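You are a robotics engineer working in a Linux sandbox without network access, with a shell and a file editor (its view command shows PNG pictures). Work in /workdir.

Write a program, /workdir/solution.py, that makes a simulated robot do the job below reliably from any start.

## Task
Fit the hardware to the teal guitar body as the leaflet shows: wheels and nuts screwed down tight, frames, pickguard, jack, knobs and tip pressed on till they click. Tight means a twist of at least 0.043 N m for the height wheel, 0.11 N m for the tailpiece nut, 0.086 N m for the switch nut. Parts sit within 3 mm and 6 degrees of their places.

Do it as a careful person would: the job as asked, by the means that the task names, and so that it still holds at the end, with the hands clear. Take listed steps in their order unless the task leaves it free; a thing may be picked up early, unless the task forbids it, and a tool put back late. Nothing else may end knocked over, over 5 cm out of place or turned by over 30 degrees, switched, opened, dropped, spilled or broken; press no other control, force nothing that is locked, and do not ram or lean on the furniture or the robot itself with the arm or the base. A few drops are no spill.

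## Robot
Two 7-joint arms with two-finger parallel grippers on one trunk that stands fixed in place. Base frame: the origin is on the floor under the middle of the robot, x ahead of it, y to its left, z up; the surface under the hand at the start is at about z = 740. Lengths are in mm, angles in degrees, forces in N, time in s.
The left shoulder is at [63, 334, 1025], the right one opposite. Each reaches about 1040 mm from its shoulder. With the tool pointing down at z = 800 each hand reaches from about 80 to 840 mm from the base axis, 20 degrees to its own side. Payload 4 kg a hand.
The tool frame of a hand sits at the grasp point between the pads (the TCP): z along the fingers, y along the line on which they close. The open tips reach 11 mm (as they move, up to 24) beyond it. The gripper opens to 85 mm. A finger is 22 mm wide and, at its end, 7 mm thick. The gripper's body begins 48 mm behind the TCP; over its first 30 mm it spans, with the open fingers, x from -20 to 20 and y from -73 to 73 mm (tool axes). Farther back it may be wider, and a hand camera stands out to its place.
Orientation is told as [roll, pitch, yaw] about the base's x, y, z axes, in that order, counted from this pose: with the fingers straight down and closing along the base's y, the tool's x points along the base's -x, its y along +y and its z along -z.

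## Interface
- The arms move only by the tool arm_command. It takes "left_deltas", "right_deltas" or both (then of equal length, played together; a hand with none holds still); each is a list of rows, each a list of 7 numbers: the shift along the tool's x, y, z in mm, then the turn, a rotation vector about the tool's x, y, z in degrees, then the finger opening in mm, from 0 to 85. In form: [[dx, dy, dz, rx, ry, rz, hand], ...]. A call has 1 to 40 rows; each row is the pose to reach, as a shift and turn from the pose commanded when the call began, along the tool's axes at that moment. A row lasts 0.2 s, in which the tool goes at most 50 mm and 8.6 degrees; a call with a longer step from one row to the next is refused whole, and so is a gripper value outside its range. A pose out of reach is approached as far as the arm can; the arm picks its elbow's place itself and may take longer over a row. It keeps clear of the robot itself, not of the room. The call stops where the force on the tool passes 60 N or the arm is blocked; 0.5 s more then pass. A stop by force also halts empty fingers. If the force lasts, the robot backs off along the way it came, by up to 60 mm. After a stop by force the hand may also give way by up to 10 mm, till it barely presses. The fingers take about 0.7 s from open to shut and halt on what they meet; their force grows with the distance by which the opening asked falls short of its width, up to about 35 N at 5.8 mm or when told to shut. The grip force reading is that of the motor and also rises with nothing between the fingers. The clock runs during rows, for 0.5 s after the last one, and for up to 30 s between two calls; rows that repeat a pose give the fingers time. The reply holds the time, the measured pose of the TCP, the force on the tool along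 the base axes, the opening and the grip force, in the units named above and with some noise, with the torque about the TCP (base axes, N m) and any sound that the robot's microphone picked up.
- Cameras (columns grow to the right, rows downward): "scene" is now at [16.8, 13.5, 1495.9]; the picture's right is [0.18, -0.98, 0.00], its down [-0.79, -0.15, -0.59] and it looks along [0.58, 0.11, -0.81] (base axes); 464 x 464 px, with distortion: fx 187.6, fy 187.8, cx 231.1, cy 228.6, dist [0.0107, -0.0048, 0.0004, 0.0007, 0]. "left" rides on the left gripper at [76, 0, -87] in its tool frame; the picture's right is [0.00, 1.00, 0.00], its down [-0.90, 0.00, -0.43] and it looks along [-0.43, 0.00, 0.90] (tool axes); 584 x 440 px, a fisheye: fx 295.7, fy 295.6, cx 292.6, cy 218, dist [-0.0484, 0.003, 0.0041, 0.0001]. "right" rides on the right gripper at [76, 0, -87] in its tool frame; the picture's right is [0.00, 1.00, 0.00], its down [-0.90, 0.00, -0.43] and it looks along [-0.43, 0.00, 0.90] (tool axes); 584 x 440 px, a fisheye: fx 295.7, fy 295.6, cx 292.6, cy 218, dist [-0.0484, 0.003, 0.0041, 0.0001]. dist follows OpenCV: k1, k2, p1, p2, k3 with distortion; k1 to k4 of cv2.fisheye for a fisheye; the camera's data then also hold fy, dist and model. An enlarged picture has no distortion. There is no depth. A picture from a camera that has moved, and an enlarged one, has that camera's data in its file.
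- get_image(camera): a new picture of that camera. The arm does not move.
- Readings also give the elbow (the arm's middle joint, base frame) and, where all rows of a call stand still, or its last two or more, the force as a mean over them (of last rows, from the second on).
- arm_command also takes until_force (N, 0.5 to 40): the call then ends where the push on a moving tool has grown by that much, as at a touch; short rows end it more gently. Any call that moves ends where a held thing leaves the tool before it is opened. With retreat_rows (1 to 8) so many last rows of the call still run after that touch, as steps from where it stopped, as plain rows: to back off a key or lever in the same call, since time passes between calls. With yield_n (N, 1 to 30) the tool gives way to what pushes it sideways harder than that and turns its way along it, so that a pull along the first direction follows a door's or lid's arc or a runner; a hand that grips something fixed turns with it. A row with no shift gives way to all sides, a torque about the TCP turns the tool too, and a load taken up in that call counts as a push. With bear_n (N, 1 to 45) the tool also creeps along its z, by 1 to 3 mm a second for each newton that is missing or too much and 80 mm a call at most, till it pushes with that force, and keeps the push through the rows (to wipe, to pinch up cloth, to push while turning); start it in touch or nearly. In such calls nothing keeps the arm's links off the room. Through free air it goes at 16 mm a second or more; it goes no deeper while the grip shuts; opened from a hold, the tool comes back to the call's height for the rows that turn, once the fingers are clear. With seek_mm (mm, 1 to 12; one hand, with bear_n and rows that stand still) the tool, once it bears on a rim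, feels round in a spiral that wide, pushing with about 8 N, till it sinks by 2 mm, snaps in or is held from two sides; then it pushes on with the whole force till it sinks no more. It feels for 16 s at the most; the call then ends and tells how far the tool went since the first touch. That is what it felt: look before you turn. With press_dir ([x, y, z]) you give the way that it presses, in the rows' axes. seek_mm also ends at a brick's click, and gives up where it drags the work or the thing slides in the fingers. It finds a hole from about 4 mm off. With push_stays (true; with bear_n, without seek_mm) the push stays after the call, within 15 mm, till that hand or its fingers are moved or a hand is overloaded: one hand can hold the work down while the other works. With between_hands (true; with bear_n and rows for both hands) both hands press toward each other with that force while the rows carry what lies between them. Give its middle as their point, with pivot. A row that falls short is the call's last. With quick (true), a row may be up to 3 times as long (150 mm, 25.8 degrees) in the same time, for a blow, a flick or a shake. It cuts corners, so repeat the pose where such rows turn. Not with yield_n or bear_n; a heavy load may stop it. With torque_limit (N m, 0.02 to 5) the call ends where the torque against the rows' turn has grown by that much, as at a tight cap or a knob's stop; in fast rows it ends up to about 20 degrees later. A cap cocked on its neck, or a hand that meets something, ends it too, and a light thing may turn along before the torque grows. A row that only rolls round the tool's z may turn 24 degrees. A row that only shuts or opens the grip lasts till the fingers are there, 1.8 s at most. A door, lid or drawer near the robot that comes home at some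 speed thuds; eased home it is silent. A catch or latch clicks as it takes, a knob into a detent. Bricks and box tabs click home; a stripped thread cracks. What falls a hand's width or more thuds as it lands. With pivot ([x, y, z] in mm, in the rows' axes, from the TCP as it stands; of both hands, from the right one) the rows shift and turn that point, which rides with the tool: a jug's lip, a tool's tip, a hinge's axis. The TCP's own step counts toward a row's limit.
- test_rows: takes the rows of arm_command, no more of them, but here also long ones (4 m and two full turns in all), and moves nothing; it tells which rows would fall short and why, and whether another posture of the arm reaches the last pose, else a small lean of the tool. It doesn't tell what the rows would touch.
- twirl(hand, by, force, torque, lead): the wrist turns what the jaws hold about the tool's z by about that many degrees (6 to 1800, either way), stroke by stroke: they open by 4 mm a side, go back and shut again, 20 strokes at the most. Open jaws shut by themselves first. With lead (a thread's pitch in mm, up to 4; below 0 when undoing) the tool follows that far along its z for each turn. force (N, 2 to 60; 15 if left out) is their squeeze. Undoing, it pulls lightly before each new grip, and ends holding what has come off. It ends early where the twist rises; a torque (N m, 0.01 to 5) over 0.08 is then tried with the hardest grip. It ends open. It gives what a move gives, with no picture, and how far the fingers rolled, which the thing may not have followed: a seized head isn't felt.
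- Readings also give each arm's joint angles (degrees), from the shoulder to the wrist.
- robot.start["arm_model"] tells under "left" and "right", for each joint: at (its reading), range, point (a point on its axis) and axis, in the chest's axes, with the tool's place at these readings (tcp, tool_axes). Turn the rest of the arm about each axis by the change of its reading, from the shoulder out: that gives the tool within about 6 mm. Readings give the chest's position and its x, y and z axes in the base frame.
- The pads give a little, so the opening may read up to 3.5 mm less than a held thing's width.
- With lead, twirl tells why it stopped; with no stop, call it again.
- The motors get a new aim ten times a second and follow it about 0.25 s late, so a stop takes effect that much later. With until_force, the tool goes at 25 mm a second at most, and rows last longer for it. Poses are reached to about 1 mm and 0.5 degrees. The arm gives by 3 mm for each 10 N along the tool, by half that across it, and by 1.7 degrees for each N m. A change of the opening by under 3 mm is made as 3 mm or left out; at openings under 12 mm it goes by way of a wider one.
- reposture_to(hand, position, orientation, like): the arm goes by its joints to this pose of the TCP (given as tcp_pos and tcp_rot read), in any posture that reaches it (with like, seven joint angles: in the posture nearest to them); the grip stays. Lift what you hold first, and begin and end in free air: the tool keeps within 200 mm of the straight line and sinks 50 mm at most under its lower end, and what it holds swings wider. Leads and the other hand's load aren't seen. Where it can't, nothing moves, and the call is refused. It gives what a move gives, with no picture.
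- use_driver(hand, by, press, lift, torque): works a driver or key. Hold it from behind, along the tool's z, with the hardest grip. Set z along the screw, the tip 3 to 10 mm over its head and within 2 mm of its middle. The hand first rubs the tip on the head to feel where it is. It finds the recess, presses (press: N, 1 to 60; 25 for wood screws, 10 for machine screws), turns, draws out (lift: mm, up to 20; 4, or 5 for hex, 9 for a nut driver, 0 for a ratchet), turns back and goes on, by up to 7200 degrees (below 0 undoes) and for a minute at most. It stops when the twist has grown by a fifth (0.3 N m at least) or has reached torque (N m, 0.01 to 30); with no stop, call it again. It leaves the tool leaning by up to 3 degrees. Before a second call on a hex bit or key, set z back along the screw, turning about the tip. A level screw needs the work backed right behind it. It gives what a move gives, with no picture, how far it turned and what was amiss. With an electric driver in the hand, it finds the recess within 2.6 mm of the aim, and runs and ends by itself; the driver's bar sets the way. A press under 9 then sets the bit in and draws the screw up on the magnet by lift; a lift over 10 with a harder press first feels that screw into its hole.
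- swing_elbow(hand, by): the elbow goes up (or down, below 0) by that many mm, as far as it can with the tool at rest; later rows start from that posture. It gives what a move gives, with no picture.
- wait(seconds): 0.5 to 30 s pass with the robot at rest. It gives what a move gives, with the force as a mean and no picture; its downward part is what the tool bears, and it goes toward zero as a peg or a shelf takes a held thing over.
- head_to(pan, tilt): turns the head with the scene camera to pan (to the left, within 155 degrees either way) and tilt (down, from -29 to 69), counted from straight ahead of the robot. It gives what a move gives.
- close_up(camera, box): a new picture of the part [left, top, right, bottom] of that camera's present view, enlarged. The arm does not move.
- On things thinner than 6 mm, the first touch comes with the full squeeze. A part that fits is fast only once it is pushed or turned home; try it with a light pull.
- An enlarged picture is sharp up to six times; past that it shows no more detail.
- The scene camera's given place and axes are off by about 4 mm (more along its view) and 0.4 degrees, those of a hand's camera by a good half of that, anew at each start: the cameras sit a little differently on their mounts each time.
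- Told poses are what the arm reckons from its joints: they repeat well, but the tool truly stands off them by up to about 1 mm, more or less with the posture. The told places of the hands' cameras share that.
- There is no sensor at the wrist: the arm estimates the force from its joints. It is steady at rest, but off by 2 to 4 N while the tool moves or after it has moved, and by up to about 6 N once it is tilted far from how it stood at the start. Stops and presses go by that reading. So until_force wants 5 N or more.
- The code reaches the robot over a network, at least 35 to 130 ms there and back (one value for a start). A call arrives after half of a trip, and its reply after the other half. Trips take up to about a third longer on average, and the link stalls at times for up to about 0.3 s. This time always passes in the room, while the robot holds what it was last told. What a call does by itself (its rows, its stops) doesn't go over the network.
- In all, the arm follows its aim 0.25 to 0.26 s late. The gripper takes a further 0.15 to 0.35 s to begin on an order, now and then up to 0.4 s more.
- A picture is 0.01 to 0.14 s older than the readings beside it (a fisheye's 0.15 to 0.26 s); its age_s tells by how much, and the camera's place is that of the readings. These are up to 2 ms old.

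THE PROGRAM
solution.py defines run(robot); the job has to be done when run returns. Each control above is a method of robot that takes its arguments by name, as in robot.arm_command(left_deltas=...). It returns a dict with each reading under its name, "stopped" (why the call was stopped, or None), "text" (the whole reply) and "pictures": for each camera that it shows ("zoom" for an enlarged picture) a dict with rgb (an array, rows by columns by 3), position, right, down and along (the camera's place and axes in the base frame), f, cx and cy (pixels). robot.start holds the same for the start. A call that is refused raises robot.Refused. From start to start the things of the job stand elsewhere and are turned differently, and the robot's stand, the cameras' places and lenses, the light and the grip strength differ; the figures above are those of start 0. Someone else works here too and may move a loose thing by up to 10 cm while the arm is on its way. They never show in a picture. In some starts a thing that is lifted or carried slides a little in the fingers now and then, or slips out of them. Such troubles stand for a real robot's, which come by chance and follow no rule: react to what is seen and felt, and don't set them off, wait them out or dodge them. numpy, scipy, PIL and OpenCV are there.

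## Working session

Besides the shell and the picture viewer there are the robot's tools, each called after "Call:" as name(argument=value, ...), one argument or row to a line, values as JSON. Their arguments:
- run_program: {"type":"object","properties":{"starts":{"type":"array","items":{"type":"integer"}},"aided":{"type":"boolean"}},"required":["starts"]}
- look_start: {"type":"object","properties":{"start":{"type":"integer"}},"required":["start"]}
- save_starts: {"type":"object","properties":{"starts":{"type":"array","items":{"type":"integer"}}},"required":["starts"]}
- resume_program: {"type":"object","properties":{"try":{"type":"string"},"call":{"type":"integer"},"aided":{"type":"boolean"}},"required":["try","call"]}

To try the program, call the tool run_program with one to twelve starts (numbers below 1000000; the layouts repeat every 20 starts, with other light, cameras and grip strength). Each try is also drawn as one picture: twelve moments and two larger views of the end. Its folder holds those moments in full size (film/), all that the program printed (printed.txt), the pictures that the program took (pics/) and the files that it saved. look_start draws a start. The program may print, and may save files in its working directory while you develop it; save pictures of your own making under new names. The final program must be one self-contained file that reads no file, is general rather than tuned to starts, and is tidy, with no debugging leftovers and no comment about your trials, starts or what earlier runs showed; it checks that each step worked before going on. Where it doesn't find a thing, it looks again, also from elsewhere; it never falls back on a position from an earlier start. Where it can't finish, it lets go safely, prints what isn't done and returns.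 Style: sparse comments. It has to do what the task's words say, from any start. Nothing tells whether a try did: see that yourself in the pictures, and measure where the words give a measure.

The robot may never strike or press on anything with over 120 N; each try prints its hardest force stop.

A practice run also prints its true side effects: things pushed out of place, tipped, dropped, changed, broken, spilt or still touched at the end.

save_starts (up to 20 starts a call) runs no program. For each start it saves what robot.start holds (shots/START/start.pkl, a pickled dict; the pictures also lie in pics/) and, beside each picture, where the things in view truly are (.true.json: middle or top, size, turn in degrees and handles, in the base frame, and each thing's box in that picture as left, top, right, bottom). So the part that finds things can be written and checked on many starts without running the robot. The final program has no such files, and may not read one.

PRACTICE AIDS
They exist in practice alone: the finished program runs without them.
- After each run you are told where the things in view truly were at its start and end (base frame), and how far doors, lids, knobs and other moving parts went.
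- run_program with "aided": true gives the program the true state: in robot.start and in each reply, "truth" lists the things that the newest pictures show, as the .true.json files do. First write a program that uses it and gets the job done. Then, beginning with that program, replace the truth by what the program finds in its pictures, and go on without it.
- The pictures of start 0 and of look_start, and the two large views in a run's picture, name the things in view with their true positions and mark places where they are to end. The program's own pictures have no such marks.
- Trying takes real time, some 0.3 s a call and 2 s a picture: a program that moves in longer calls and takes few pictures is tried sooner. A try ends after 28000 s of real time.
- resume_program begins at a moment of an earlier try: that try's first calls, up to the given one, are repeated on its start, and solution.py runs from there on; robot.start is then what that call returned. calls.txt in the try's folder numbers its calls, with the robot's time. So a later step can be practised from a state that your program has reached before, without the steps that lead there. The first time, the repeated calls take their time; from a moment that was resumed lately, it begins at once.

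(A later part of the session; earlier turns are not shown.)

```bash
cd /workdir/dev && sed -n 364,403p p1_vision.py && sed -n 1,22p p2_models.py && cat p3_arm.py
```

```text
        pick = (np.arange(len(cells)), merit.argmax(1))
        bend = np.minimum(before[pick] - 2 * here[pick] + after[pick], -1e-9)
        found = offsets[1:-1][pick[1]] + np.clip(0.25 * (before[pick] - after[pick]) / bend, -0.5, 0.5)
        return found * self.grain, clear[pick] * (merit[pick] > 0)


def fit(sights, frame, slack, spans=(1.5, 1.0, 0.6, 0.4, 0.3), about=(0, 0, 0), prior=None):
    """Moves the frame till the edges of each (plan, shape) lie on the picture's.

    Gives the frame and its support: the share of edges that are met, for each way that they face.
    """
    pivot, unpivot = pose(about), pose(-np.array(about, float))
    prior = frame if prior is None else prior
    stiffness = np.diag(1 / np.maximum(slack, 1e-4) ** 2)
    edges = [(plan, *plan.edges(shape, frame)) for plan, shape in sights]
    edges = [edge for edge in edges if len(edge[1])]
    if sum(len(edge[1]) for edge in edges) < 10:
        return frame, np.zeros(1)
    for span in spans:
        found = []
        for plan, points, tangents in edges:
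            cells, normals = plan.normals(frame, points, tangents)
            gap, weight = plan.nearest_edges(cells, normals, span)
            rate = np.stack([((plan.cell(carry(frame, points + 0.1 * axis)) - cells) * normals).sum(1)
                             for axis in np.eye(3)], 1) * 10 * plan.grain
            outward = normals * np.sign((normals * (cells - cells.mean(0))).sum(1))[:, None]
            found.append((np.hstack([rate, np.radians(np.cross(points - about, rate))]), outward, gap, weight))
        rows, outward, gaps, weights = map(np.concatenate, zip(*found))
        strayed = unpivot @ inverse(prior) @ frame @ pivot
        strayed = np.r_[strayed[:3, 3], turn_of(strayed)]
        change = np.zeros(6)
        scale = max(0.4 * span, 0.6 * edges[0][0].grain)
        for _ in range(5):
            trust = weights / (1 + ((gaps - rows @ change) / scale) ** 2) ** 2 / 0.4 ** 2
            change = np.linalg.solve(rows.T * trust @ rows + stiffness, rows.T @ (trust * gaps) - stiffness @ strayed)
        frame = frame @ pivot @ pose(change[:3], axes=turn(change[3:])) @ unpivot
    facing = (outward @ heading(np.arange(0, 360, 15)).T).clip(0) ** 4
    return frame, weights * (abs(gaps - rows @ change) < 2 * scale) @ facing / (facing.sum(0) + 1)


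# ---------------------------------------------------------------- the kit
# A part's frame sits at the middle of its foot, x along its length. The body's frame sits on its
# top face between the bridge posts, y toward the tail. A hand's frame has z up and the camera behind.

TABLE = 740.0
BODY_HEIGHT = 47.0
OUTLINE = np.array([
    (-114, 169), (-134, 153), (-143, 139), (-151, 117), (-154, 91), (-154, 53), (-150, 22), (-125, -57),
    (-124, -89), (-127, -155), (-125, -174), (-120, -188), (-112, -198), (-105, -200), (-69, -190),
    (-49, -190), (-42, -196), (-37, -208), (-30, -215), (28, -216), (43, -207), (63, -207), (102, -227),
    (114, -226), (126, -211), (131, -188), (127, -137), (116, -81), (116, -54), (122, -27), (148, 43),
    (152, 74), (148, 113), (137, 139), (126, 153), (106, 168), (75, 181), (52, 185), (20, 187),
    (-54, 185), (-89, 179)], float)
GUARD_OUTLINE = np.array([(59.7, 11.7), (48.4, 25.1), (20.1, 28.1), (-36.2, 21.6), (-57.4, 10.4), (-64.2, -7),
                          (-60, -26.8), (61.7, -26.8)])
POSTS = [(-37, 0), (37, 0)]
STUDS = [(-41, 50), (41, 50)]
SHAFTS = [(-103, 9.5 + 44 * k) for k in range(4)]
CAVITIES = [(0, -50), (0, -136)]
GUARD_PINS = [(-78, -67), (-78, -142)]
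JACK_HOLE = (75, 128)
SWITCH = (88, -147)
# ---------------------------------------------------------------- the arms

class Setback(Exception):
    """A step did not go as planned."""


def between(start, goal, step=40.0, angle=7.0):
    shift, spin = goal[:3, 3] - start[:3, 3], turn_of(inverse(start) @ goal)
    count = int(max(norm(shift) / step, norm(spin) / angle)) + 1
    return [pose(start[:3, 3] + shift * k / count, axes=start[:3, :3] @ turn(spin * k / count))
            for k in range(1, count + 1)]


def around(points, place, radius):
    return points[norm(points[:, :2] - place[:2]) < radius]


class Arm:
    UPPER_ARM, FOREARM, WRIST = 421.0, 314.0, 310.0
    HOME_JOINTS = [-60, 18, 0, 88, 0, 74, -90]

    def __init__(self, robot, side, heard):
        self.robot, self.side, self.sign = robot, side, 1 if side == "left" else -1
        joints = robot.start["arm_model"][side]["point"]
        self.shoulder = np.add(robot.start["chest position"], [*joints[0][:2], joints[1][2]])
        self.home = pose(self.shoulder + [200, self.sign * 350, 0], self.sign * -30)
        self.opening, self.heard, self.settled = 85.0, heard, True
        self.load, self.span = None, 0.0  # the held part, placed in the hand's frame, and its width
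        self.lost = None
        self.note(robot.start)
        self.track()
        self.lens = robot.start["pictures"][side]
        self.mount = inverse(self.frame) @ told_camera(self.lens)

    def note(self, reply):
        read = {key[len(self.side) + 1:]: value for key, value in reply.items() if key.startswith(self.side + "_")}
        self.frame = pose(read["tcp_pos"], axes=Rotation.from_euler("xyz", read["tcp_rot"], degrees=True).as_matrix())
        self.width, self.joints = read["gripper_width"], read["joint angles"]
        self.force, self.moment = np.array(read["wrist_force"]), np.array(read["moment"])
        for line in reply["text"].splitlines():
            if line.startswith("heard"):
                self.heard += re.findall("snap|click|pop|crack|thud", line)
        return reply

    def track(self, goal=None):
        """Estimates the commanded pose, from which rows count and about which the hand scatters."""
        if goal is not None and goal is self.aim:
            return
        miss = None if goal is None else inverse(goal) @ self.frame
        if miss is None or norm(miss[:3, 3]) > 3 or norm(turn_of(miss)) > 1.2:
            self.aim, self.doubt = self.frame, np.ones(2)
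        else:
            self.doubt += [self.doubt[1] * (norm(goal[:3, 3] - self.aim[:3, 3]) / 115) ** 2 + 0.02, 0.02]
            self.doubt /= self.doubt + 1
            self.aim = goal @ pose(self.doubt[0] * miss[:3, 3], axes=turn(self.doubt[1] * turn_of(miss)))

    def send(self, frames, opening=None, touching=False, **options):
        openings = np.broadcast_to(self.opening if opening is None else np.clip(opening, 0, 85), len(frames))
        steps = [inverse(self.aim) @ frame for frame in frames]
        rows = np.array([[*FLIP @ step[:3, 3], *FLIP @ turn_of(step), gap] for step, gap in zip(steps, openings)])
        reply = self.note(self.robot.arm_command(**{self.side + "_deltas": rows.tolist()}, **options))
        self.opening, self.settled = openings[-1], False
        if touching or norm(self.force) > 6:
            self.aim = frames[-1]
        self.track(None if reply["stopped"] else frames[-1])
        if self.load and (self.width < 3 or "left the tool" in str(reply["stopped"])):
            self.lost, self.load = Part(self.load.kind, self.frame @ self.load.frame), None
            raise Setback(f"the {self.lost.kind.name} slipped from the fingers")
        return reply["stopped"]

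    def follow(self, frames, opening=None):
        while frames:
            turned = np.cumsum(list(map(angle_between, [self.aim] + frames, frames)))
            count = min(37, np.searchsorted(turned, 160))
            stopped = self.send(between(self.aim, frames[0], 48, 8.4)[:-1] + frames[:count], opening)
            if stopped or norm(self.frame[:3, 3] - frames[count - 1][:3, 3]) > 12:
                raise Setback(f"the {self.side} arm fell short: {stopped or 'out of reach'}")
            frames = frames[count:]

    def move(self, goal, opening=None, step=40.0):
        self.follow(between(self.aim, goal, step) + [goal], opening)

    def feel(self, goal, force, step):
        """Moves toward the goal till it touches something; tells whether it did."""
        frames = between(self.aim, goal, step)
        return any(self.send(frames[n:n + 40], until_force=force) for n in range(0, len(frames), 40))

    def fingers(self, opening):
        self.send([self.aim] * 2, opening)

    def settle(self):
        if not self.settled:
            self.note(self.robot.wait(seconds=0.5))
            self.settled = True

    def tangled(self):
        return self.joints[1] < -8 or self.joints[5] < 10 or max(abs(self.joints[2]), abs(self.joints[4])) > 110

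    def untangle(self):
        self.note(self.robot.reposture_to(hand=self.side, position=self.home[:3, 3].tolist(),
                                          orientation=[0, 0, float(yaw_of(self.home))], like=self.HOME_JOINTS))
        self.track()

    def twist(self, place):
        """The torque about the upright through a place; its error holds still only while the arm does."""
        return (self.moment + np.cross(self.frame[:3, 3] - place, self.force) / 1000)[2]

    def boxes(self, opening):
        boxes = hand_boxes(0, max(opening, self.width))
        if self.load:
            skin = self.load.skin()
            boxes.append((skin[:, 0].min(), skin[:, 0].max(), 0, abs(skin[:, 1]).max(), skin[:, 2].min()))
        return boxes

    def polar(self, frame):
        """Bearing and distance from the shoulder, height, the wrist's roll (0 to 360) and the lean."""
        out = frame[:2, 3] - self.shoulder[:2]
        bearing = bearing_of(out)
        return np.array([bearing, norm(out), frame[2, 3], (yaw_of(frame) - bearing) % 360, *lean_of(frame)])

    def outward(self, place):
        return unit(np.asarray(place[:2]) - self.shoulder[:2])

    def strain(self, frame):
        return abs(self.polar(frame)[3] - 180)

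    def effort(self, frame):
        return (self.strain(frame) / 100) ** 3 + abs(self.polar(frame)[3] - self.polar(self.aim)[3]) / 120

    def stretch(self, frame):
        return norm(carry(frame, [0, 0, self.WRIST]) - self.shoulder)

    def reaches(self, frame):
        """Whether the arm gets there with its elbow up and its wrist well within its ranges."""
        wrist = carry(frame, [0, 0, self.WRIST]) - self.shoulder
        stretch, bearing = norm(wrist), bearing_of(wrist)
        if not 265 < stretch < 722 or self.sign * bearing < -60 or self.strain(frame) > 150:
            return False
        slope = np.arcsin(wrist[2] / stretch) - np.arccos(
            (stretch ** 2 + self.FOREARM ** 2 - self.UPPER_ARM ** 2) / (2 * stretch * self.FOREARM))
        forearm, above = (np.r_[np.cos(angle) * heading(bearing), np.sin(angle)] @ frame[:3, :3]
                          for angle in (slope, slope + np.pi / 2))
        bend, roll = np.degrees([np.arccos(-forearm[2]), np.arctan2(forearm[1], -forearm[0])])
        wound = abs(roll) > 160 or abs(roll + 180 - self.polar(frame)[3]) > 180
        return 22 < bend < 113 and above[2] > -0.15 * norm(forearm[:2]) and not wound

    def works_at(self, frame):
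        return all(map(self.reaches, (frame, raised(frame, APPROACH), frame @ pose(APPROACH * UP))))

    def route(self, start, goal, step):
        """An arc round the shoulder, on which the wrist does not roll through its stop."""
        first, last = self.polar(start), self.polar(goal)
        by_joint = 180 - self.sign * self.joints[6]
        if self.strain(start) > 150:
            first[3] = by_joint + wrap(first[3] - by_joint)
        change = last - first
        length = norm([np.radians(change[0]) * max(first[1], last[1]), change[1], change[2]])
        count = int(max(length / step, np.hypot(change[0] + change[3], norm(change[4:])) / 7.8)) + 1
        return [pose([*(self.shoulder[:2] + distance * heading(bearing)), z], axes=attitude(bearing + roll, lean))
                for bearing, distance, z, roll, *lean in np.linspace(first, last, count + 1)[1:]]

    def picture(self, points=None):
        self.settle()
        if points is None:
            return self.robot.get_image(camera=self.side)["pictures"][self.side]
        return enlarge(self.robot, self.side, self.lens, self.frame @ self.mount, points)

    def look(self, middle, half, grain, zoom=True, blockers=()):
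        picture = self.picture(patch(middle, half) if zoom else None)
        return Plan(picture, self.frame @ self.mount, middle, half, grain,
                    [(gripper_shape(self.width), self.frame), *blockers])

    def calibrate(self):
        """Finds how the camera sits on the hand from where it sees the open fingers."""
        fingers, sights = gripper_shape(85.3), []
        for y in (-52, 52):
            middle = np.array([10.0, y, -10])
            picture = self.picture(carry(self.frame, patch(middle, (30, 26))))
            sights.append((Plan(picture, self.mount, middle, 36, 0.12), fingers))
        guesses = [plan.scan(fingers, [pose(z * UP)], 12, 0.5)[0][1] for plan, _ in sights for z in range(-14, 15, 2)]
        fits = [fit(sights, guess, [5, 5, 5, 0.15, 0.15, 0.15], (2.5, 1.5, 1, 0.6, 0.4, 0.3, 0.3), prior=pose())
                for guess in guesses]
        support, found = best_of((support.mean(), found) for found, support in fits)
        if support > 0.7:
            self.mount = inverse(found) @ self.mount
        return support > 0.7
```

```bash
cd /workdir/dev && cat p4_bench.py
```

```text
# ---------------------------------------------------------------- the bench

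class Part:
    def __init__(self, kind, frame):
        self.kind, self.frame = kind, frame
        self.paleness = np.inf  # measured while it stands as it came; one that was handled keeps its turn
        self.trust = 1.0  # how clearly it was seen
        self.ready = True  # whether it is held well enough to be put in its place

    def middle(self):
        return carry(self.frame, [0, 0, self.kind.height / 2])

    def tilt(self):
        return min(self.kind.tilts, key=lambda tilt: abs(tilt - tilt_of(self.frame)))

    def handicap(self):
        """A toppled slender part shows little but straight edges, which many things have."""
        return 0.1 * bool(self.kind.slender and self.tilt())

    def skin(self):
        return carry(self.frame, self.kind.skin)

    def tone(self, plan):
        """Its lightness against the surroundings, its redness and its yellowness."""
        points = carry(self.frame, 0.8 * at_height(circle(self.kind.width / 2), self.kind.height))
        light, red, yellow = np.median(plan.tones(points), 0)
        return light - np.percentile(plan.tone[[0, -1], :, 0], 70), red, yellow

    def covers(self, *points):
        hull = hull_of(self.skin())
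        return any(depth_in(hull, point) > -3 for point in points)

    def distance(self, frame):
        """How far its farthest point is from where it would be at the frame."""
        twins = swung(frame, range(0, 360, self.kind.period or 3))
        return min(norm(carry(twin, self.kind.skin) - self.skin()).max() for twin in twins)

    def perched(self, plan):
        """The (score, part) that matches best nearby at any height and slant, as when it lies on other things."""
        part, kind = self, self.kind
        steps = [10, 14, *np.divide((500, 200), kind.radius)] if kind.period else [7, 14, 14, 0]
        moves = np.array(list(itertools.product(*((0, -step, step) if step else [0] for step in steps))))
        for size in (1, 1, 0.5, 0.5, 0.25, 0.25):
            middle = part.middle()
            frames = [pose(middle + rise * unit(plan.eye - middle), axes=turn(part.frame[:3, :3] @ angles))
                      @ pose(-middle) @ part.frame for rise, *angles in size * moves]
            score, frame = plan.scan(kind.shape, frames, 8 * size, max(0.5 + kind.radius / 150, 2.4 * size))[0]
            part = Part(kind, frame)
        return score, part


def depth_on(frame, outline, place):
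    return depth_in(outline, carry(inverse(frame), [*place[:2], frame[2, 3]]))


class Bench:
    """What has been seen so far, and the room that it leaves."""

    def __init__(self):
        self.body = self.mat = self.leaflet = None
        self.loose, self.origins = [], []  # where the parts lie, and where they lay at first
        self.fitted, self.placed = [], None  # in the body's frame; the placed part is not fastened yet
        self.refuted, self.tried = [], []  # finds that were not borne out, and hand frames that failed to grip
        self.before, self.after = [], None  # the head's views at the start, at the last pick and after a loss
        self.upset = set()  # kinds that may no longer lie the way they came

    def mounted(self):
        return self.fitted + [self.placed] * bool(self.placed)

    def shape(self):
        shape = body_shape()
        for part in self.mounted():
            shape.join(part.kind.shape, part.frame)
        return shape

    def floor(self, place):
        if depth_on(self.body, OUTLINE, place) > 0:
            return TABLE + BODY_HEIGHT
        return TABLE + 3 * (depth_on(self.mat, MAT, place) > 0)

    def level(self, place):
        """The height at which a small thing lies there: on the floor or on a flat part."""
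        tops = [carry(self.body, part.skin())[:, 2].max() for part in self.fitted
                if part.kind in (PICKUP, GUARD, PLATE, RING) and depth_on(self.body, hull_of(part.skin()), place) > -2]
        return max(tops, default=self.floor(place))

    def stand(self, part):
        return part.kind.stand * (part.frame[2, 3] > self.floor(part.middle()) + 6)

    def refute(self, part):
        self.loose.remove(part)
        self.refuted += [part] * bool(part.trust < 1)

    def novelty(self, part):
        """The share of a supposed part that was not there before the last loss."""
        points, on_body = part.skin(), self.floor(part.middle()) > TABLE + 9
        return min((norm(view.tones(points) - (self.after or view).tones(points)) > 0.12).mean()
                   for view in self.before[:1 + on_body])

    def credit(self, part):
        """What speaks for or against a supposed part, besides its edges."""
        refuted = sum(other.kind is part.kind and other.covers(part.middle()) for other in self.refuted)
        stayed = any(other.kind is part.kind and other.covers(part.middle()) for other in self.origins)
        return 0.4 * (max(self.novelty(part), 0.7 * stayed) - 0.5) * bool(self.after) - 0.12 * refuted

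    def taken(self, part):
        """Whether something else that is known accounts for a supposed part."""
        middle, others = part.middle(), [other for other in self.loose if other.kind is not part.kind]
        others += [Part(other.kind, self.body @ other.frame) for other in self.mounted()]
        if self.novelty(part) < 0.4:
            return any(other.covers(middle) for other in others)
        return any(norm(other.middle() - middle) + 2 * abs(other.kind.radius - part.kind.radius) < 15 for other in others)

    def screens(self, point, eye):
        point, eye = carry(inverse(self.leaflet), [point, eye])
        return LEAFLET_BULK.hides(point[None], eye)[0]

    def stands(self):
        return [part.skin() + 2 * UP for part in self.origins if part.kind.stand]

    def obstacles(self, without=None):
        if self.leaflet is None:
            return np.zeros((0, 3))
        on_body = np.vstack([BODY_SKIN, *(part.skin() for part in self.mounted())])
        stands = [stand for stand in self.stands() if not (without and without.covers(*stand[::9]))]
        return np.vstack([carry(self.body, on_body), carry(self.leaflet, LEAFLET_SKIN), *stands,
                          *(part.skin() for part in self.loose if part is not without)])

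    def bumps(self, without=None):
        """Points on all that ends the free and level ground."""
        lines = [(self.mat, MAT), *((self.body, outline) for outline in (OUTLINE, *HOLLOWS))]
        obstacles = self.obstacles(without)
        return np.vstack([obstacles[abs(obstacles[:, 2] - self.body[2, 3]) > 1], *self.stands(),
                          *(carry(frame, at_height(border(line, 4), 0)) for frame, line in lines)])[:, :2]

    def bounds(self):
        """What limits the room for setting things down, and the places that are known to bear them."""
        known = hull_of(np.vstack([carry(self.mat, at_height(MAT, 0)), *(part.skin() for part in self.origins)]))
        places = [place for place in spread(known, 12) if all(depth_on(self.body, pit, place) < 0 for pit in HOLLOWS)]
        return KDTree(np.vstack([self.bumps(), border(known, 4)])), np.array(places)

    def way(self, arm, goal, opening):
        """Frames that lead a hand to the goal, clear of everything; a part is carried low."""
        boxes, obstacles = arm.boxes(opening), self.obstacles()
        room, step = (14, 30) if arm.load else (25, 45)
        ends = (arm.aim, goal)
        options = []
        for margin, pull in itertools.product((room, 3), (None, 0, 70, 140)):
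            if options and pull is None:
                break
            stops = list(ends)
            if pull is not None:
                distance = max(330, min(arm.polar(end)[1] for end in ends) - pull)
                stops[1:1] = [pose([*arm.outward(end[:3, 3]) * (distance - arm.polar(end)[1]), 0]) @ end for end in ends]
            level = [arm.aim] + [frame for a, b in zip(stops, stops[1:]) for frame in arm.route(a, b, step)]
            heights = []
            for frame in level:
                nearby = around(obstacles, frame[:3, 3], 260)
                lift = TABLE + 30 - lowest(frame, boxes)
                frame = raised(frame, lift if arm.load else max(lift, 0))
                gap = min(margin, *(norm(frame[:2, 3] - end[:2, 3]) / 6 for end in ends))
                while clearance(raised(frame, gap - margin), boxes, nearby) < gap:
                    frame = raised(frame, 6)
                heights.append(frame[2, 3])
            heights = np.array([max(heights[max(0, n - 1):n + 2]) for n in range(len(level))])
            heights = np.minimum(np.maximum.accumulate(heights), np.maximum.accumulate(heights[::-1])[::-1])
            frames = [arm.aim]
            for frame in [raised(frame, z - frame[2, 3]) for frame, z in zip(level, heights)] + [goal]:
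                frames += between(frames[-1], frame, step + 3, 8.2)
            if all(arm.stretch(frame) < max(728, arm.stretch(arm.aim) + 1) for frame in frames):
                options.append((len(frames) + heights.max() / 10, frames[1:]))
                if heights.max() < max(TABLE + 150, arm.aim[2, 3] + 1, goal[2, 3] + 1):
                    break
        if not options:
            raise Setback(f"the {arm.side} arm has no free way")
        return cheapest_first(options)[0][1]

    def vantage(self, arm, middle, height):
        """The (cost, hand frame) from which the arm's camera looks down on a place best."""
        options, obstacles = [(np.inf, None)], around(self.obstacles(), middle, 500)
        for lean in (0, 8, 16, 24, 32, -8, -16):
            for yaw in range(0, 360, 15):
                axes = attitude(yaw_of(self.body) + yaw, arm.outward(middle) * lean)
                sight = axes @ unit(np.array([0.2, 0, -1]))
                hand = pose(middle + sight * height / sight[2] - axes @ arm.mount[:3, 3], axes=axes)
                if arm.reaches(hand) and clearance(hand, arm.boxes(85), obstacles) > 35:
                    turning = abs(arm.polar(hand)[3] - arm.polar(arm.frame)[3])
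                    slant = np.degrees(np.arccos(-sight[2]))
                    options.append((slant + 0.3 * abs(wrap(yaw, 180)) + 0.3 * abs(lean) + 0.03 * turning, hand))
        return cheapest_first(options)[0]

    def standing(self, place, floor, without=None):
        """The obstacles that stand higher than the floor around a place."""
        obstacles = around(self.obstacles(without), place, 300)
        return obstacles[obstacles[:, 2] > floor + 1.5]

    def settings(self, arm, load, width, frames, drop=0):
        """Those of the frames at which the arm can set its load down, the easiest first."""
        floor = self.floor(frames[0][:3, 3])
        obstacles = self.standing(frames[0][:3, 3], floor)
        boxes, options = hand_boxes(width, width + 7), []
        for frame in frames:
            hand = frame @ inverse(load.frame)
            if tilt_of(hand) < STEEPEST + 3 and arm.works_at(hand):
                room = clearance(hand, boxes, obstacles)
                if room > 0.5 and lowest(hand, boxes) > floor - 2.5 - drop:
                    options.append((arm.effort(hand) + max(0, 5 - room), frame))
        return [frame for _, frame in cheapest_first(options)]

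    def seatings(self, arm, load, width, site):
        yaws = np.arange(0, 360, site.kind.period or 15) + (0 if site.kind.period else yaw_of(load.frame))
        return self.settings(arm, load, width, swung(self.body @ site.frame(site.caught), yaws))

    def marks(self, site):
        """The edges on the body that a site's part has to meet."""
        hull = carry(site.frame(0), at_height(site.kind.hull, 0))[:, :2]
        return self.shape().only(lambda point: depth_in(hull, point) > -3)

    def peek(self, arm, hand, site):
        """A frame near the given one, from which neither the load nor the fingers hide the site."""
        marks = carry(self.body, self.marks(site).points)
        screen = gripper_shape(arm.width).join(arm.load.kind.shape, arm.load.frame)
        options, obstacles = [], around(self.obstacles(), hand[:3, 3], 260)
        for shift in grid((0, 15, 30, 50), (0, -25, 25, -50, 50)):
            frame = pose(turn([0, 0, yaw_of(hand)]) @ [*shift, 0]) @ hand
            if not shift.any() or arm.reaches(frame) and clearance(frame, arm.boxes(0), obstacles) > 6:
                points = carry(inverse(frame), marks)
                seen = ~screen.hides(points, arm.mount[:3, 3]) & (project(arm.lens, arm.mount, points)[:, 1] > 5)
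                options.append((seen.mean() - norm(shift) / 200, frame))
        return best_of(options)[1]

    def grasp(self, arm, part, site):
        """The (cost, hand frame in the part's frame, width, opening) by which the arm best takes a part."""
        kind, tilt = part.kind, part.tilt()
        floor = (self.floor if kind.large else self.level)(part.middle())
        obstacles = self.standing(part.middle(), floor, part)
        best = (np.inf, None, 0, 0)
        for cost, hold, width in kind.rescues(tilt) if tilt else kind.grasps(self.stand(part)):
            hand = part.frame @ hold
            if cost >= best[0]:
                break
            if not arm.works_at(hand):
                continue
            for opening in (width + GAPE, width + GAPE / 2):
                boxes = hand_boxes(width, opening)
                room = min(clearance(hand, boxes, obstacles), lowest(hand, boxes[2:]) - floor)
                cost += 3 * np.clip(5 - room, 0, 5)
                if room > 1:
                    break
            cost += arm.effort(hand) + 3 * max(0, floor - 3 - lowest(hand, boxes))
            cost += 8 * sum(angle_between(hand, other) + 3 * norm((hand - other)[:3, 3]) < 40 for other in self.tried)
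            if room > 1 and cost < best[0]:
                cost += 0 if tilt or self.seatings(arm, Part(kind, inverse(hold)), width, site) else DETOUR
                best = cheapest_first([best, (cost, hold, width, opening)])[0]
        return best
```

```bash
cd /workdir/dev && sed -n 1,300p p5_job.py
```

```text
# ---------------------------------------------------------------- looking

class Looker:
    """Moves the hands about the bench and finds out what is where."""

    def __init__(self, robot):
        self.robot, self.bench, self.heard = robot, Bench(), []
        self.arms = [Arm(robot, side, self.heard) for side in ("right", "left")]
        self.shifts = itertools.cycle([(0, 0), (40, 30), (-40, -50), (50, -40), (-30, 60)])

    def travel(self, arm, goal, opening=None):
        for other in self.arms:
            if other is not arm and goal is not arm.home:
                self.park(other)
        frames = self.bench.way(arm, goal, opening or 0)
        arm.follow(frames + [goal], opening)

    def park(self, arm):
        if norm(arm.frame[:3, 3] - arm.home[:3, 3]) > 30:
            self.travel(arm, arm.home)
        if arm.tangled():
            arm.untangle()

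    def overlook(self, middle, height, arms=None):
        options = [(*self.bench.vantage(arm, middle, height), arm) for arm in arms or self.arms]
        _, hand, arm = min(options, key=lambda option: option[0] + norm(option[2].frame[:3, 3] - middle) / 30)
        if hand is not None:
            self.travel(arm, hand, None if arm.load else 85)
            return arm

    def head_plan(self, middle, half, grain):
        lens = self.robot.get_image(camera="scene")["pictures"]["scene"]
        picture = enlarge(self.robot, "scene", lens, told_camera(lens), patch(middle, half))
        return Plan(picture, told_camera(picture), middle, half, grain)

    def find_body(self):
        for pan, tilt in ((0, 54), (25, 50), (-25, 50)):
            self.robot.head_to(pan=pan, tilt=tilt)
            plan = self.head_plan(np.array([*540 * heading(pan + 6), TABLE + BODY_HEIGHT]), (330, 430), 1.25)
            teal = np.float32((plan.tone[..., 1] < -0.25) & plan.valid)[::4, ::4] - 0.25
            guesses = []
            for yaw in range(0, 360, 5):
                stamp = np.zeros((105, 105), np.float32)
                cv2.fillPoly(stamp, [np.int32(carry(pose(yaw=yaw), at_height(OUTLINE, 0))[:, 1::-1] / 5 + 52.5)], 1)
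                cover = cv2.filter2D(teal, -1, stamp, borderType=cv2.BORDER_CONSTANT) / stamp.sum()
                guesses.append((cover.max(), pose(plan.spot(4 * np.argwhere(cover == cover.max())[0]), yaw)))
            cover, guess = best_of(guesses)
            shape = self.bench.shape().rim(OUTLINE, -1.5)
            score, guess = plan.scan(shape, swung(guess, range(-10, 11)), 30, 2.5)[0]
            if cover > 0.35 and score > 0.3:
                self.bench.body = fit([(plan, shape)], guess, [5, 5, 0, 0, 0, 3], (4, 2, 2))[0]
                return
        raise Setback("the guitar body was not found")

    def find_leaflet(self):
        behind = raised(self.bench.body, -BODY_HEIGHT) @ pose([250, 0, 0])
        plan = self.head_plan(carry(behind, [50, 0, 130]), (330, 400), 1.5)
        shape = leaflet_shape()
        frames = [behind @ pose([*shift, 0], yaw) for shift in grid((-60, -20, 20, 60), range(-120, 121, 40))
                  for yaw in range(-21, 22, 2)]
        guess = plan.scan(shape, frames, 24, 4.5)[0][1]
        self.bench.leaflet = fit([(plan, shape)], guess, [9, 9, 0, 0, 0, 3], (6, 4, 3, 2))[0]

    def remeasure(self, shape, frame, height, arms=None):
        """The frame of a large thing as a hand sees it from above, or None."""
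        arm = self.overlook(frame[:3, 3], height, arms)
        if arm:
            plan = arm.look(frame[:3, 3], 330, 0.9, zoom=False)
            score, guess = plan.scan(shape, swung(frame, range(-30, 31)), 105, 2.7)[0]
            if score > 0.35:
                return fit([(plan, shape)], guess, [5, 5, 0, 0, 0, 3], (3, 2, 1.5, 1.5))[0]

    def overlook_body(self, arms=None):
        body = self.remeasure(self.bench.shape().rim(OUTLINE, -1.5), self.bench.body, 270, arms)
        if body is None:
            raise Setback("the guitar body was lost from sight")
        self.bench.body = body

    def glance(self):
        return self.head_plan(carry(self.bench.mat, [60, 0, -BODY_HEIGHT]), (330, 640), 2)

    def sight_site(self, arm, site):
        """Measures the body afresh; gives its frame as told by the site's own edges."""
        bench, shape, at = self.bench, self.bench.shape(), np.array([*site.at, 0])
        level = pose([*carry(bench.body, at)[:2], TABLE + BODY_HEIGHT], yaw_of(bench.body))
        blockers = [(arm.load.kind.shape, arm.frame @ arm.load.frame)] if arm.load else []
        plan = arm.look(level[:3, 3] + 5 * UP, 90, 0.2, blockers=blockers)
        score, guess = best_of((score - 0.03 * abs(yaw), frame) for yaw in (0, -1, 1)
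                               for score, frame in plan.scan(shape, [level @ pose(yaw=yaw) @ pose(-at)], 6, 0.6))
        if score < 0.42:
            self.overlook_body([arm])
            raise Setback("the body was not where it had been seen")
        bench.body = fit([(plan, shape)], guess, [3, 3, 0.3, 0.05, 0.05, 0.5], about=at)[0]
        slack = [1, 1, 0, 0, 0, 0.5 * bool(site.kind.period)]
        return fit([(plan, bench.marks(site))], bench.body, slack, (1, 0.6, 0.4, 0.3), about=at)[0]

    def examine(self, arm, guess):
        """Takes a close look at a supposed part; gives the part that lies there, or None."""
        bench, kind, middle = self.bench, guess.kind, guess.middle()
        upset, floor = kind in bench.upset, (bench.floor if kind.large else bench.level)(middle)
        rivals = [(other, other.rests[0]) for other in dict.fromkeys(site.kind for site in STEPS[len(bench.fitted):])
                  if not (other is kind or other.period or kind.period)]
        rivals += [(kind, rest) for rest in kind.rests if upset]
        distance = norm(carry(arm.frame, arm.mount[:3, 3]) - middle)
        plan = arm.look(middle, 1.1 * max(kind.radius, RING.radius) + 12, max(kind.grain, distance / 1800))
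        sways = np.arange(-3, 4) * 60 / kind.radius if kind.period or guess.tilt() else [0]
        options = [(kind, [frame @ pose(-middle) @ guess.frame for frame in swung(pose(middle), sways)])]
        for rival, rest in rivals:
            spot = plan.spot(plan.cell(middle), floor + Part(rival, rest).middle()[2])
            options.append((rival, rival.turns(pose([*spot[:2], floor], bearing_of(guess.frame[:, 0])), rest, 1.2)))
        found, bumps = [], around(bench.bumps(guess), middle, kind.radius + 25)
        favour = min(0.08, 0.02 * len(bench.tried)) * (guess in bench.loose)
        for n, (rival, frames) in enumerate(options):
            score, frame = plan.scan(rival.shape, frames, 8 + 4 * upset, 0.5 + rival.radius / 150)[0]
            part = Part(rival, frame)
            roving = upset and rival is kind and part.covers(*bumps)
            if n or not roving:
                slack = [3, 3, 0.1, 0, 0, 3 * bool(kind.period or part.tilt())]
                found.append((score + favour * (n == 0) - part.handicap(), part, slack))
            if roving and score > 0.3:
                score, part = part.perched(plan)
                if part.middle()[2] > bench.floor(part.middle()) - 2 and part.skin()[:, 2].min() > TABLE - 5:
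                    score -= part.handicap() + (0.05 if kind.large else 0.08)
                    found.append((score + favour * (n == 0), part, [3] * 6))
        for score, part, slack in cheapest_first(found)[::-1]:
            least = part.kind.match - 0.05 * bool(part.tilt()) - 0.13 * (upset and guess in bench.loose)
            score += 0.1 * bench.novelty(part)
            if score > least and part.kind.tint(*part.tone(plan)) and plan.shows(part.middle()[None]).all():
                shape = Shape().join(part.kind.shape, part.frame)
                shift, support = fit([(plan, shape)], pose(), slack, about=part.middle())
                part.frame = shift @ part.frame
                part.trust = np.mean([score, support.mean(), support.min()]) + bench.credit(part)
                if not part.tilt():
                    part.paleness = np.dot(part.tone(plan), [1, 0, 3])
                return part

    def lack(self, kind, trust=SURE):
        """How many parts of a kind are not accounted for."""
        parts = self.bench.loose + self.bench.mounted() + [arm.load for arm in self.arms if arm.load]
        return sum(site.kind is kind for site in STEPS) - sum(part.kind is kind and part.trust > trust for part in parts)

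    def accept(self, part):
        """Notes a find. Of two on one spot, and of more than the kit has, the least trusted one is dropped."""
        bench = self.bench
        if part and not bench.taken(part):
            fellows = [other for other in bench.loose if other.kind is part.kind]
            twins = [other for other in fellows if other.covers(part.middle())]
            bench.loose.append(part)
            if twins or self.lack(part.kind, -np.inf) < 0:
                bench.loose.remove(min([part, *(twins or fellows)], key=lambda other: other.trust))

    def hints(self, plan, kind, tiles):
        """Yields (score, part) for the likeliest places of a kind in a wide view."""
        bench, upset = self.bench, kind in self.bench.upset
        for tile, rest in itertools.product(tiles, kind.rests if upset else kind.rests[:1]):
            floors = [bench.floor(tile + shift) for shift in grid((-50, 0, 50), (-50, 0, 50))]
            for level in (TABLE, TABLE + BODY_HEIGHT)[:1 + upset]:
                if any(abs(floor - level) < 9 for floor in floors):
                    for score, frame in plan.scan(kind.outline, kind.turns(pose([*tile, level]), rest, 3.8), 50, 1.6):
                        middle = Part(kind, frame).middle()
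                        rise = bench.floor(middle) - level
                        if score > 0.22 and abs(rise) < 9 and not bench.screens(middle, plan.eye):
                            part = Part(kind, raised(frame, rise))
                            yield score + bench.credit(part) - part.handicap(), part

    def scout(self, arm, middle, half, kinds, least):
        """Looks a stretch of the bench over for parts of these kinds."""
        bench = self.bench
        plan = arm.look(middle, np.add(half, 90), 0.8, zoom=False)
        plan.blockers = []
        tiles = middle[:2] + grid(*(np.arange(50 - size, size, 100) for size in half))
        for kind in sorted(filter(self.lack, kinds), key=lambda kind: -kind.radius):
            met, patience = [part for part in bench.loose if part.kind is kind and part.trust > SURE], 2
            patience += 3 * (kind in bench.upset)
            for score, hint in cheapest_first(self.hints(plan, kind, tiles))[::-1]:
                if score < least or not (patience and self.lack(kind)):
                    break
                if not bench.taken(hint) and not any(other.covers(hint.middle()) for other in met):
                    part = self.examine(arm, hint)
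                    self.accept(part)
                    met.append(hint)
                    patience -= part not in bench.loose

    def sweep(self, kinds, least):
        shift = next(self.shifts)
        for x, y in ((-85, -400), (215, -400), (215, 0), (-85, 0), (-85, 400), (215, 400)):
            middle = carry(self.bench.mat, [x + shift[0], y + shift[1], -BODY_HEIGHT])
            arm = any(map(self.lack, kinds)) and self.overlook(middle, 380)
            if arm:
                self.scout(arm, middle, (150, 200), kinds, least)

    def seek(self, lost, site):
        """Looks for a part round the place where it last was; it may have fallen right into its own."""
        bench, kind, middle = self.bench, lost.kind, np.array([*lost.middle()[:2], TABLE])
        for arm in self.arms:
            self.park(arm)
        bench.after = self.glance()
        self.overlook_body()
        placed = Part(kind, bench.body @ site.frame(site.caught))
        arm = self.overlook(middle, 300)
        if arm:
            if bench.novelty(placed) > 0.3 and norm(placed.middle() - middle) < 130:
                self.accept(self.examine(arm, placed))
            self.scout(arm, middle, (150, 150), [kind], 0.33)
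        for part in [part for part in bench.loose if part.kind is kind]:
            if min(part.distance(bench.body @ site.frame(height)) for height in (site.caught, site.seat)) < 3.5:
                bench.loose.remove(part)
                bench.placed = Part(kind, site.frame(site.caught))

    def survey(self):
        bench = self.bench
        for arm in self.arms[::-1]:
            self.park(arm)
        self.find_body()
        self.find_leaflet()
        bench.mat = bench.body
        bench.before = [self.glance()]
        for arm in self.arms[::-1]:
            for x, y in ((0, 330), (-60, 260), (0, 100), (80, 380)):
                if self.overlook(carry(bench.body, [x, y * arm.sign, 0]), 280, [arm]) and arm.calibrate():
                    break
        leaflet = self.remeasure(leaflet_shape().only(lambda point: point[2] < 100), bench.leaflet, 380)
        bench.leaflet = bench.leaflet if leaflet is None else leaflet
        self.overlook_body()
        bench.mat = bench.body
        self.sweep(KINDS, 0.5)
        self.sweep([kind for kind in KINDS if self.lack(kind, 0.36)], 0.33)
        for part in bench.loose:
            bench.origins.append(Part(part.kind, part.frame))
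            part.trust += 0.2


# ---------------------------------------------------------------- the job

ATTEMPTS = 12
NUDGES = [np.sqrt(k) * heading(137.5 * k - 105) * [0.42, 0.3] + [0.2, 0] for k in range(16)]


class Fitter(Looker):
    def choose(self, site):
        """The arm and the loose part that suit a site best; one that fell on the body goes first."""
        bench, kind = self.bench, site.kind
        self.sweep([kind], 0.33)
        parts = [part for part in bench.loose if part.kind is kind]
        if kind is PICKUP:  # the cream one comes first
            parts = [] if self.lack(kind, -np.inf) else [max(parts, key=lambda part: part.paleness)]
        options = [(bench.grasp(arm, part, site)[0] + norm(arm.frame[:3, 3] - part.middle()) / 150
                    - bench.floor(part.middle()), arm, part) for part in parts for arm in self.arms]
        for cost, arm, part in cheapest_first(options):
            if cost < np.inf:
                return arm, part
        for part in parts:
            bench.refute(part)
        raise Setback(f"no hand can get at the {kind.name}" if parts else f"the {kind.name} was not found")

    def pick(self, arm, part, site):
        bench, kind = self.bench, part.kind
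        _, hold, width, opening = bench.grasp(arm, part, site)
        bench.tried.append(part.frame @ hold)
        self.travel(arm, part.frame @ hold @ pose(APPROACH * UP), opening)
        if bench.floor(part.middle()) < TABLE + 9:
            bench.before[1:] = [self.glance()]
        found = self.examine(arm, part)
        if not (found and found.kind is kind and norm(found.middle() - part.middle()) < 6
                and angle_between(found.frame, part.frame) < 12):
            bench.refute(part)
            self.accept(found)
            arm.lost = part if self.lack(kind) else None
            raise Setback(f"the {kind.name} was not where it had been seen")
        part.frame = found.frame
        hand = part.frame @ hold
        arm.move(hand @ pose([0, 0, 26]), step=25)
        if arm.feel(hand, 9, 4) and arm.frame[2, 3] > hand[2, 3] + 2:
            raise Setback(f"the fingers met something beside the {kind.name}")
        arm.fingers(0)
        if abs(arm.width - width) > 4:
            bench.refute(part)
            arm.lost = part
            raise Setback(f"the fingers did not close on the {kind.name}")
        bench.loose.remove(part)
        bench.tried.clear()
        held = inverse(arm.frame) @ part.frame
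        held[1, 3] = inverse(hold)[1, 3]
        arm.load, arm.span = Part(kind, held), width
        arm.load.ready = tilt_of(part.frame) < (45 if kind.large else 3)
        arm.move(raised(arm.aim, 12), step=12)

    def sight_load(self, arm):
        """Measures how the part sits in the fingers, where it may have slid or swung."""
        kind, hand = arm.load.kind, arm.frame
        shape, middle = Shape().join(kind.shape, arm.load.frame), arm.load.middle()
        plan = arm.look(carry(hand, middle), kind.radius + 14, kind.grain)
        pads, hand = pose([0, 0, 3 - tip_depth(arm.span)]), arm.frame

        def moved(*spans):
            return [raised(hand, z) @ pads @ pose(axes=turn(angles)) @ inverse(pads)
                    for z, *angles in itertools.product(*spans)]

        slides = np.arange(-10.5, 5, 1.5)
```

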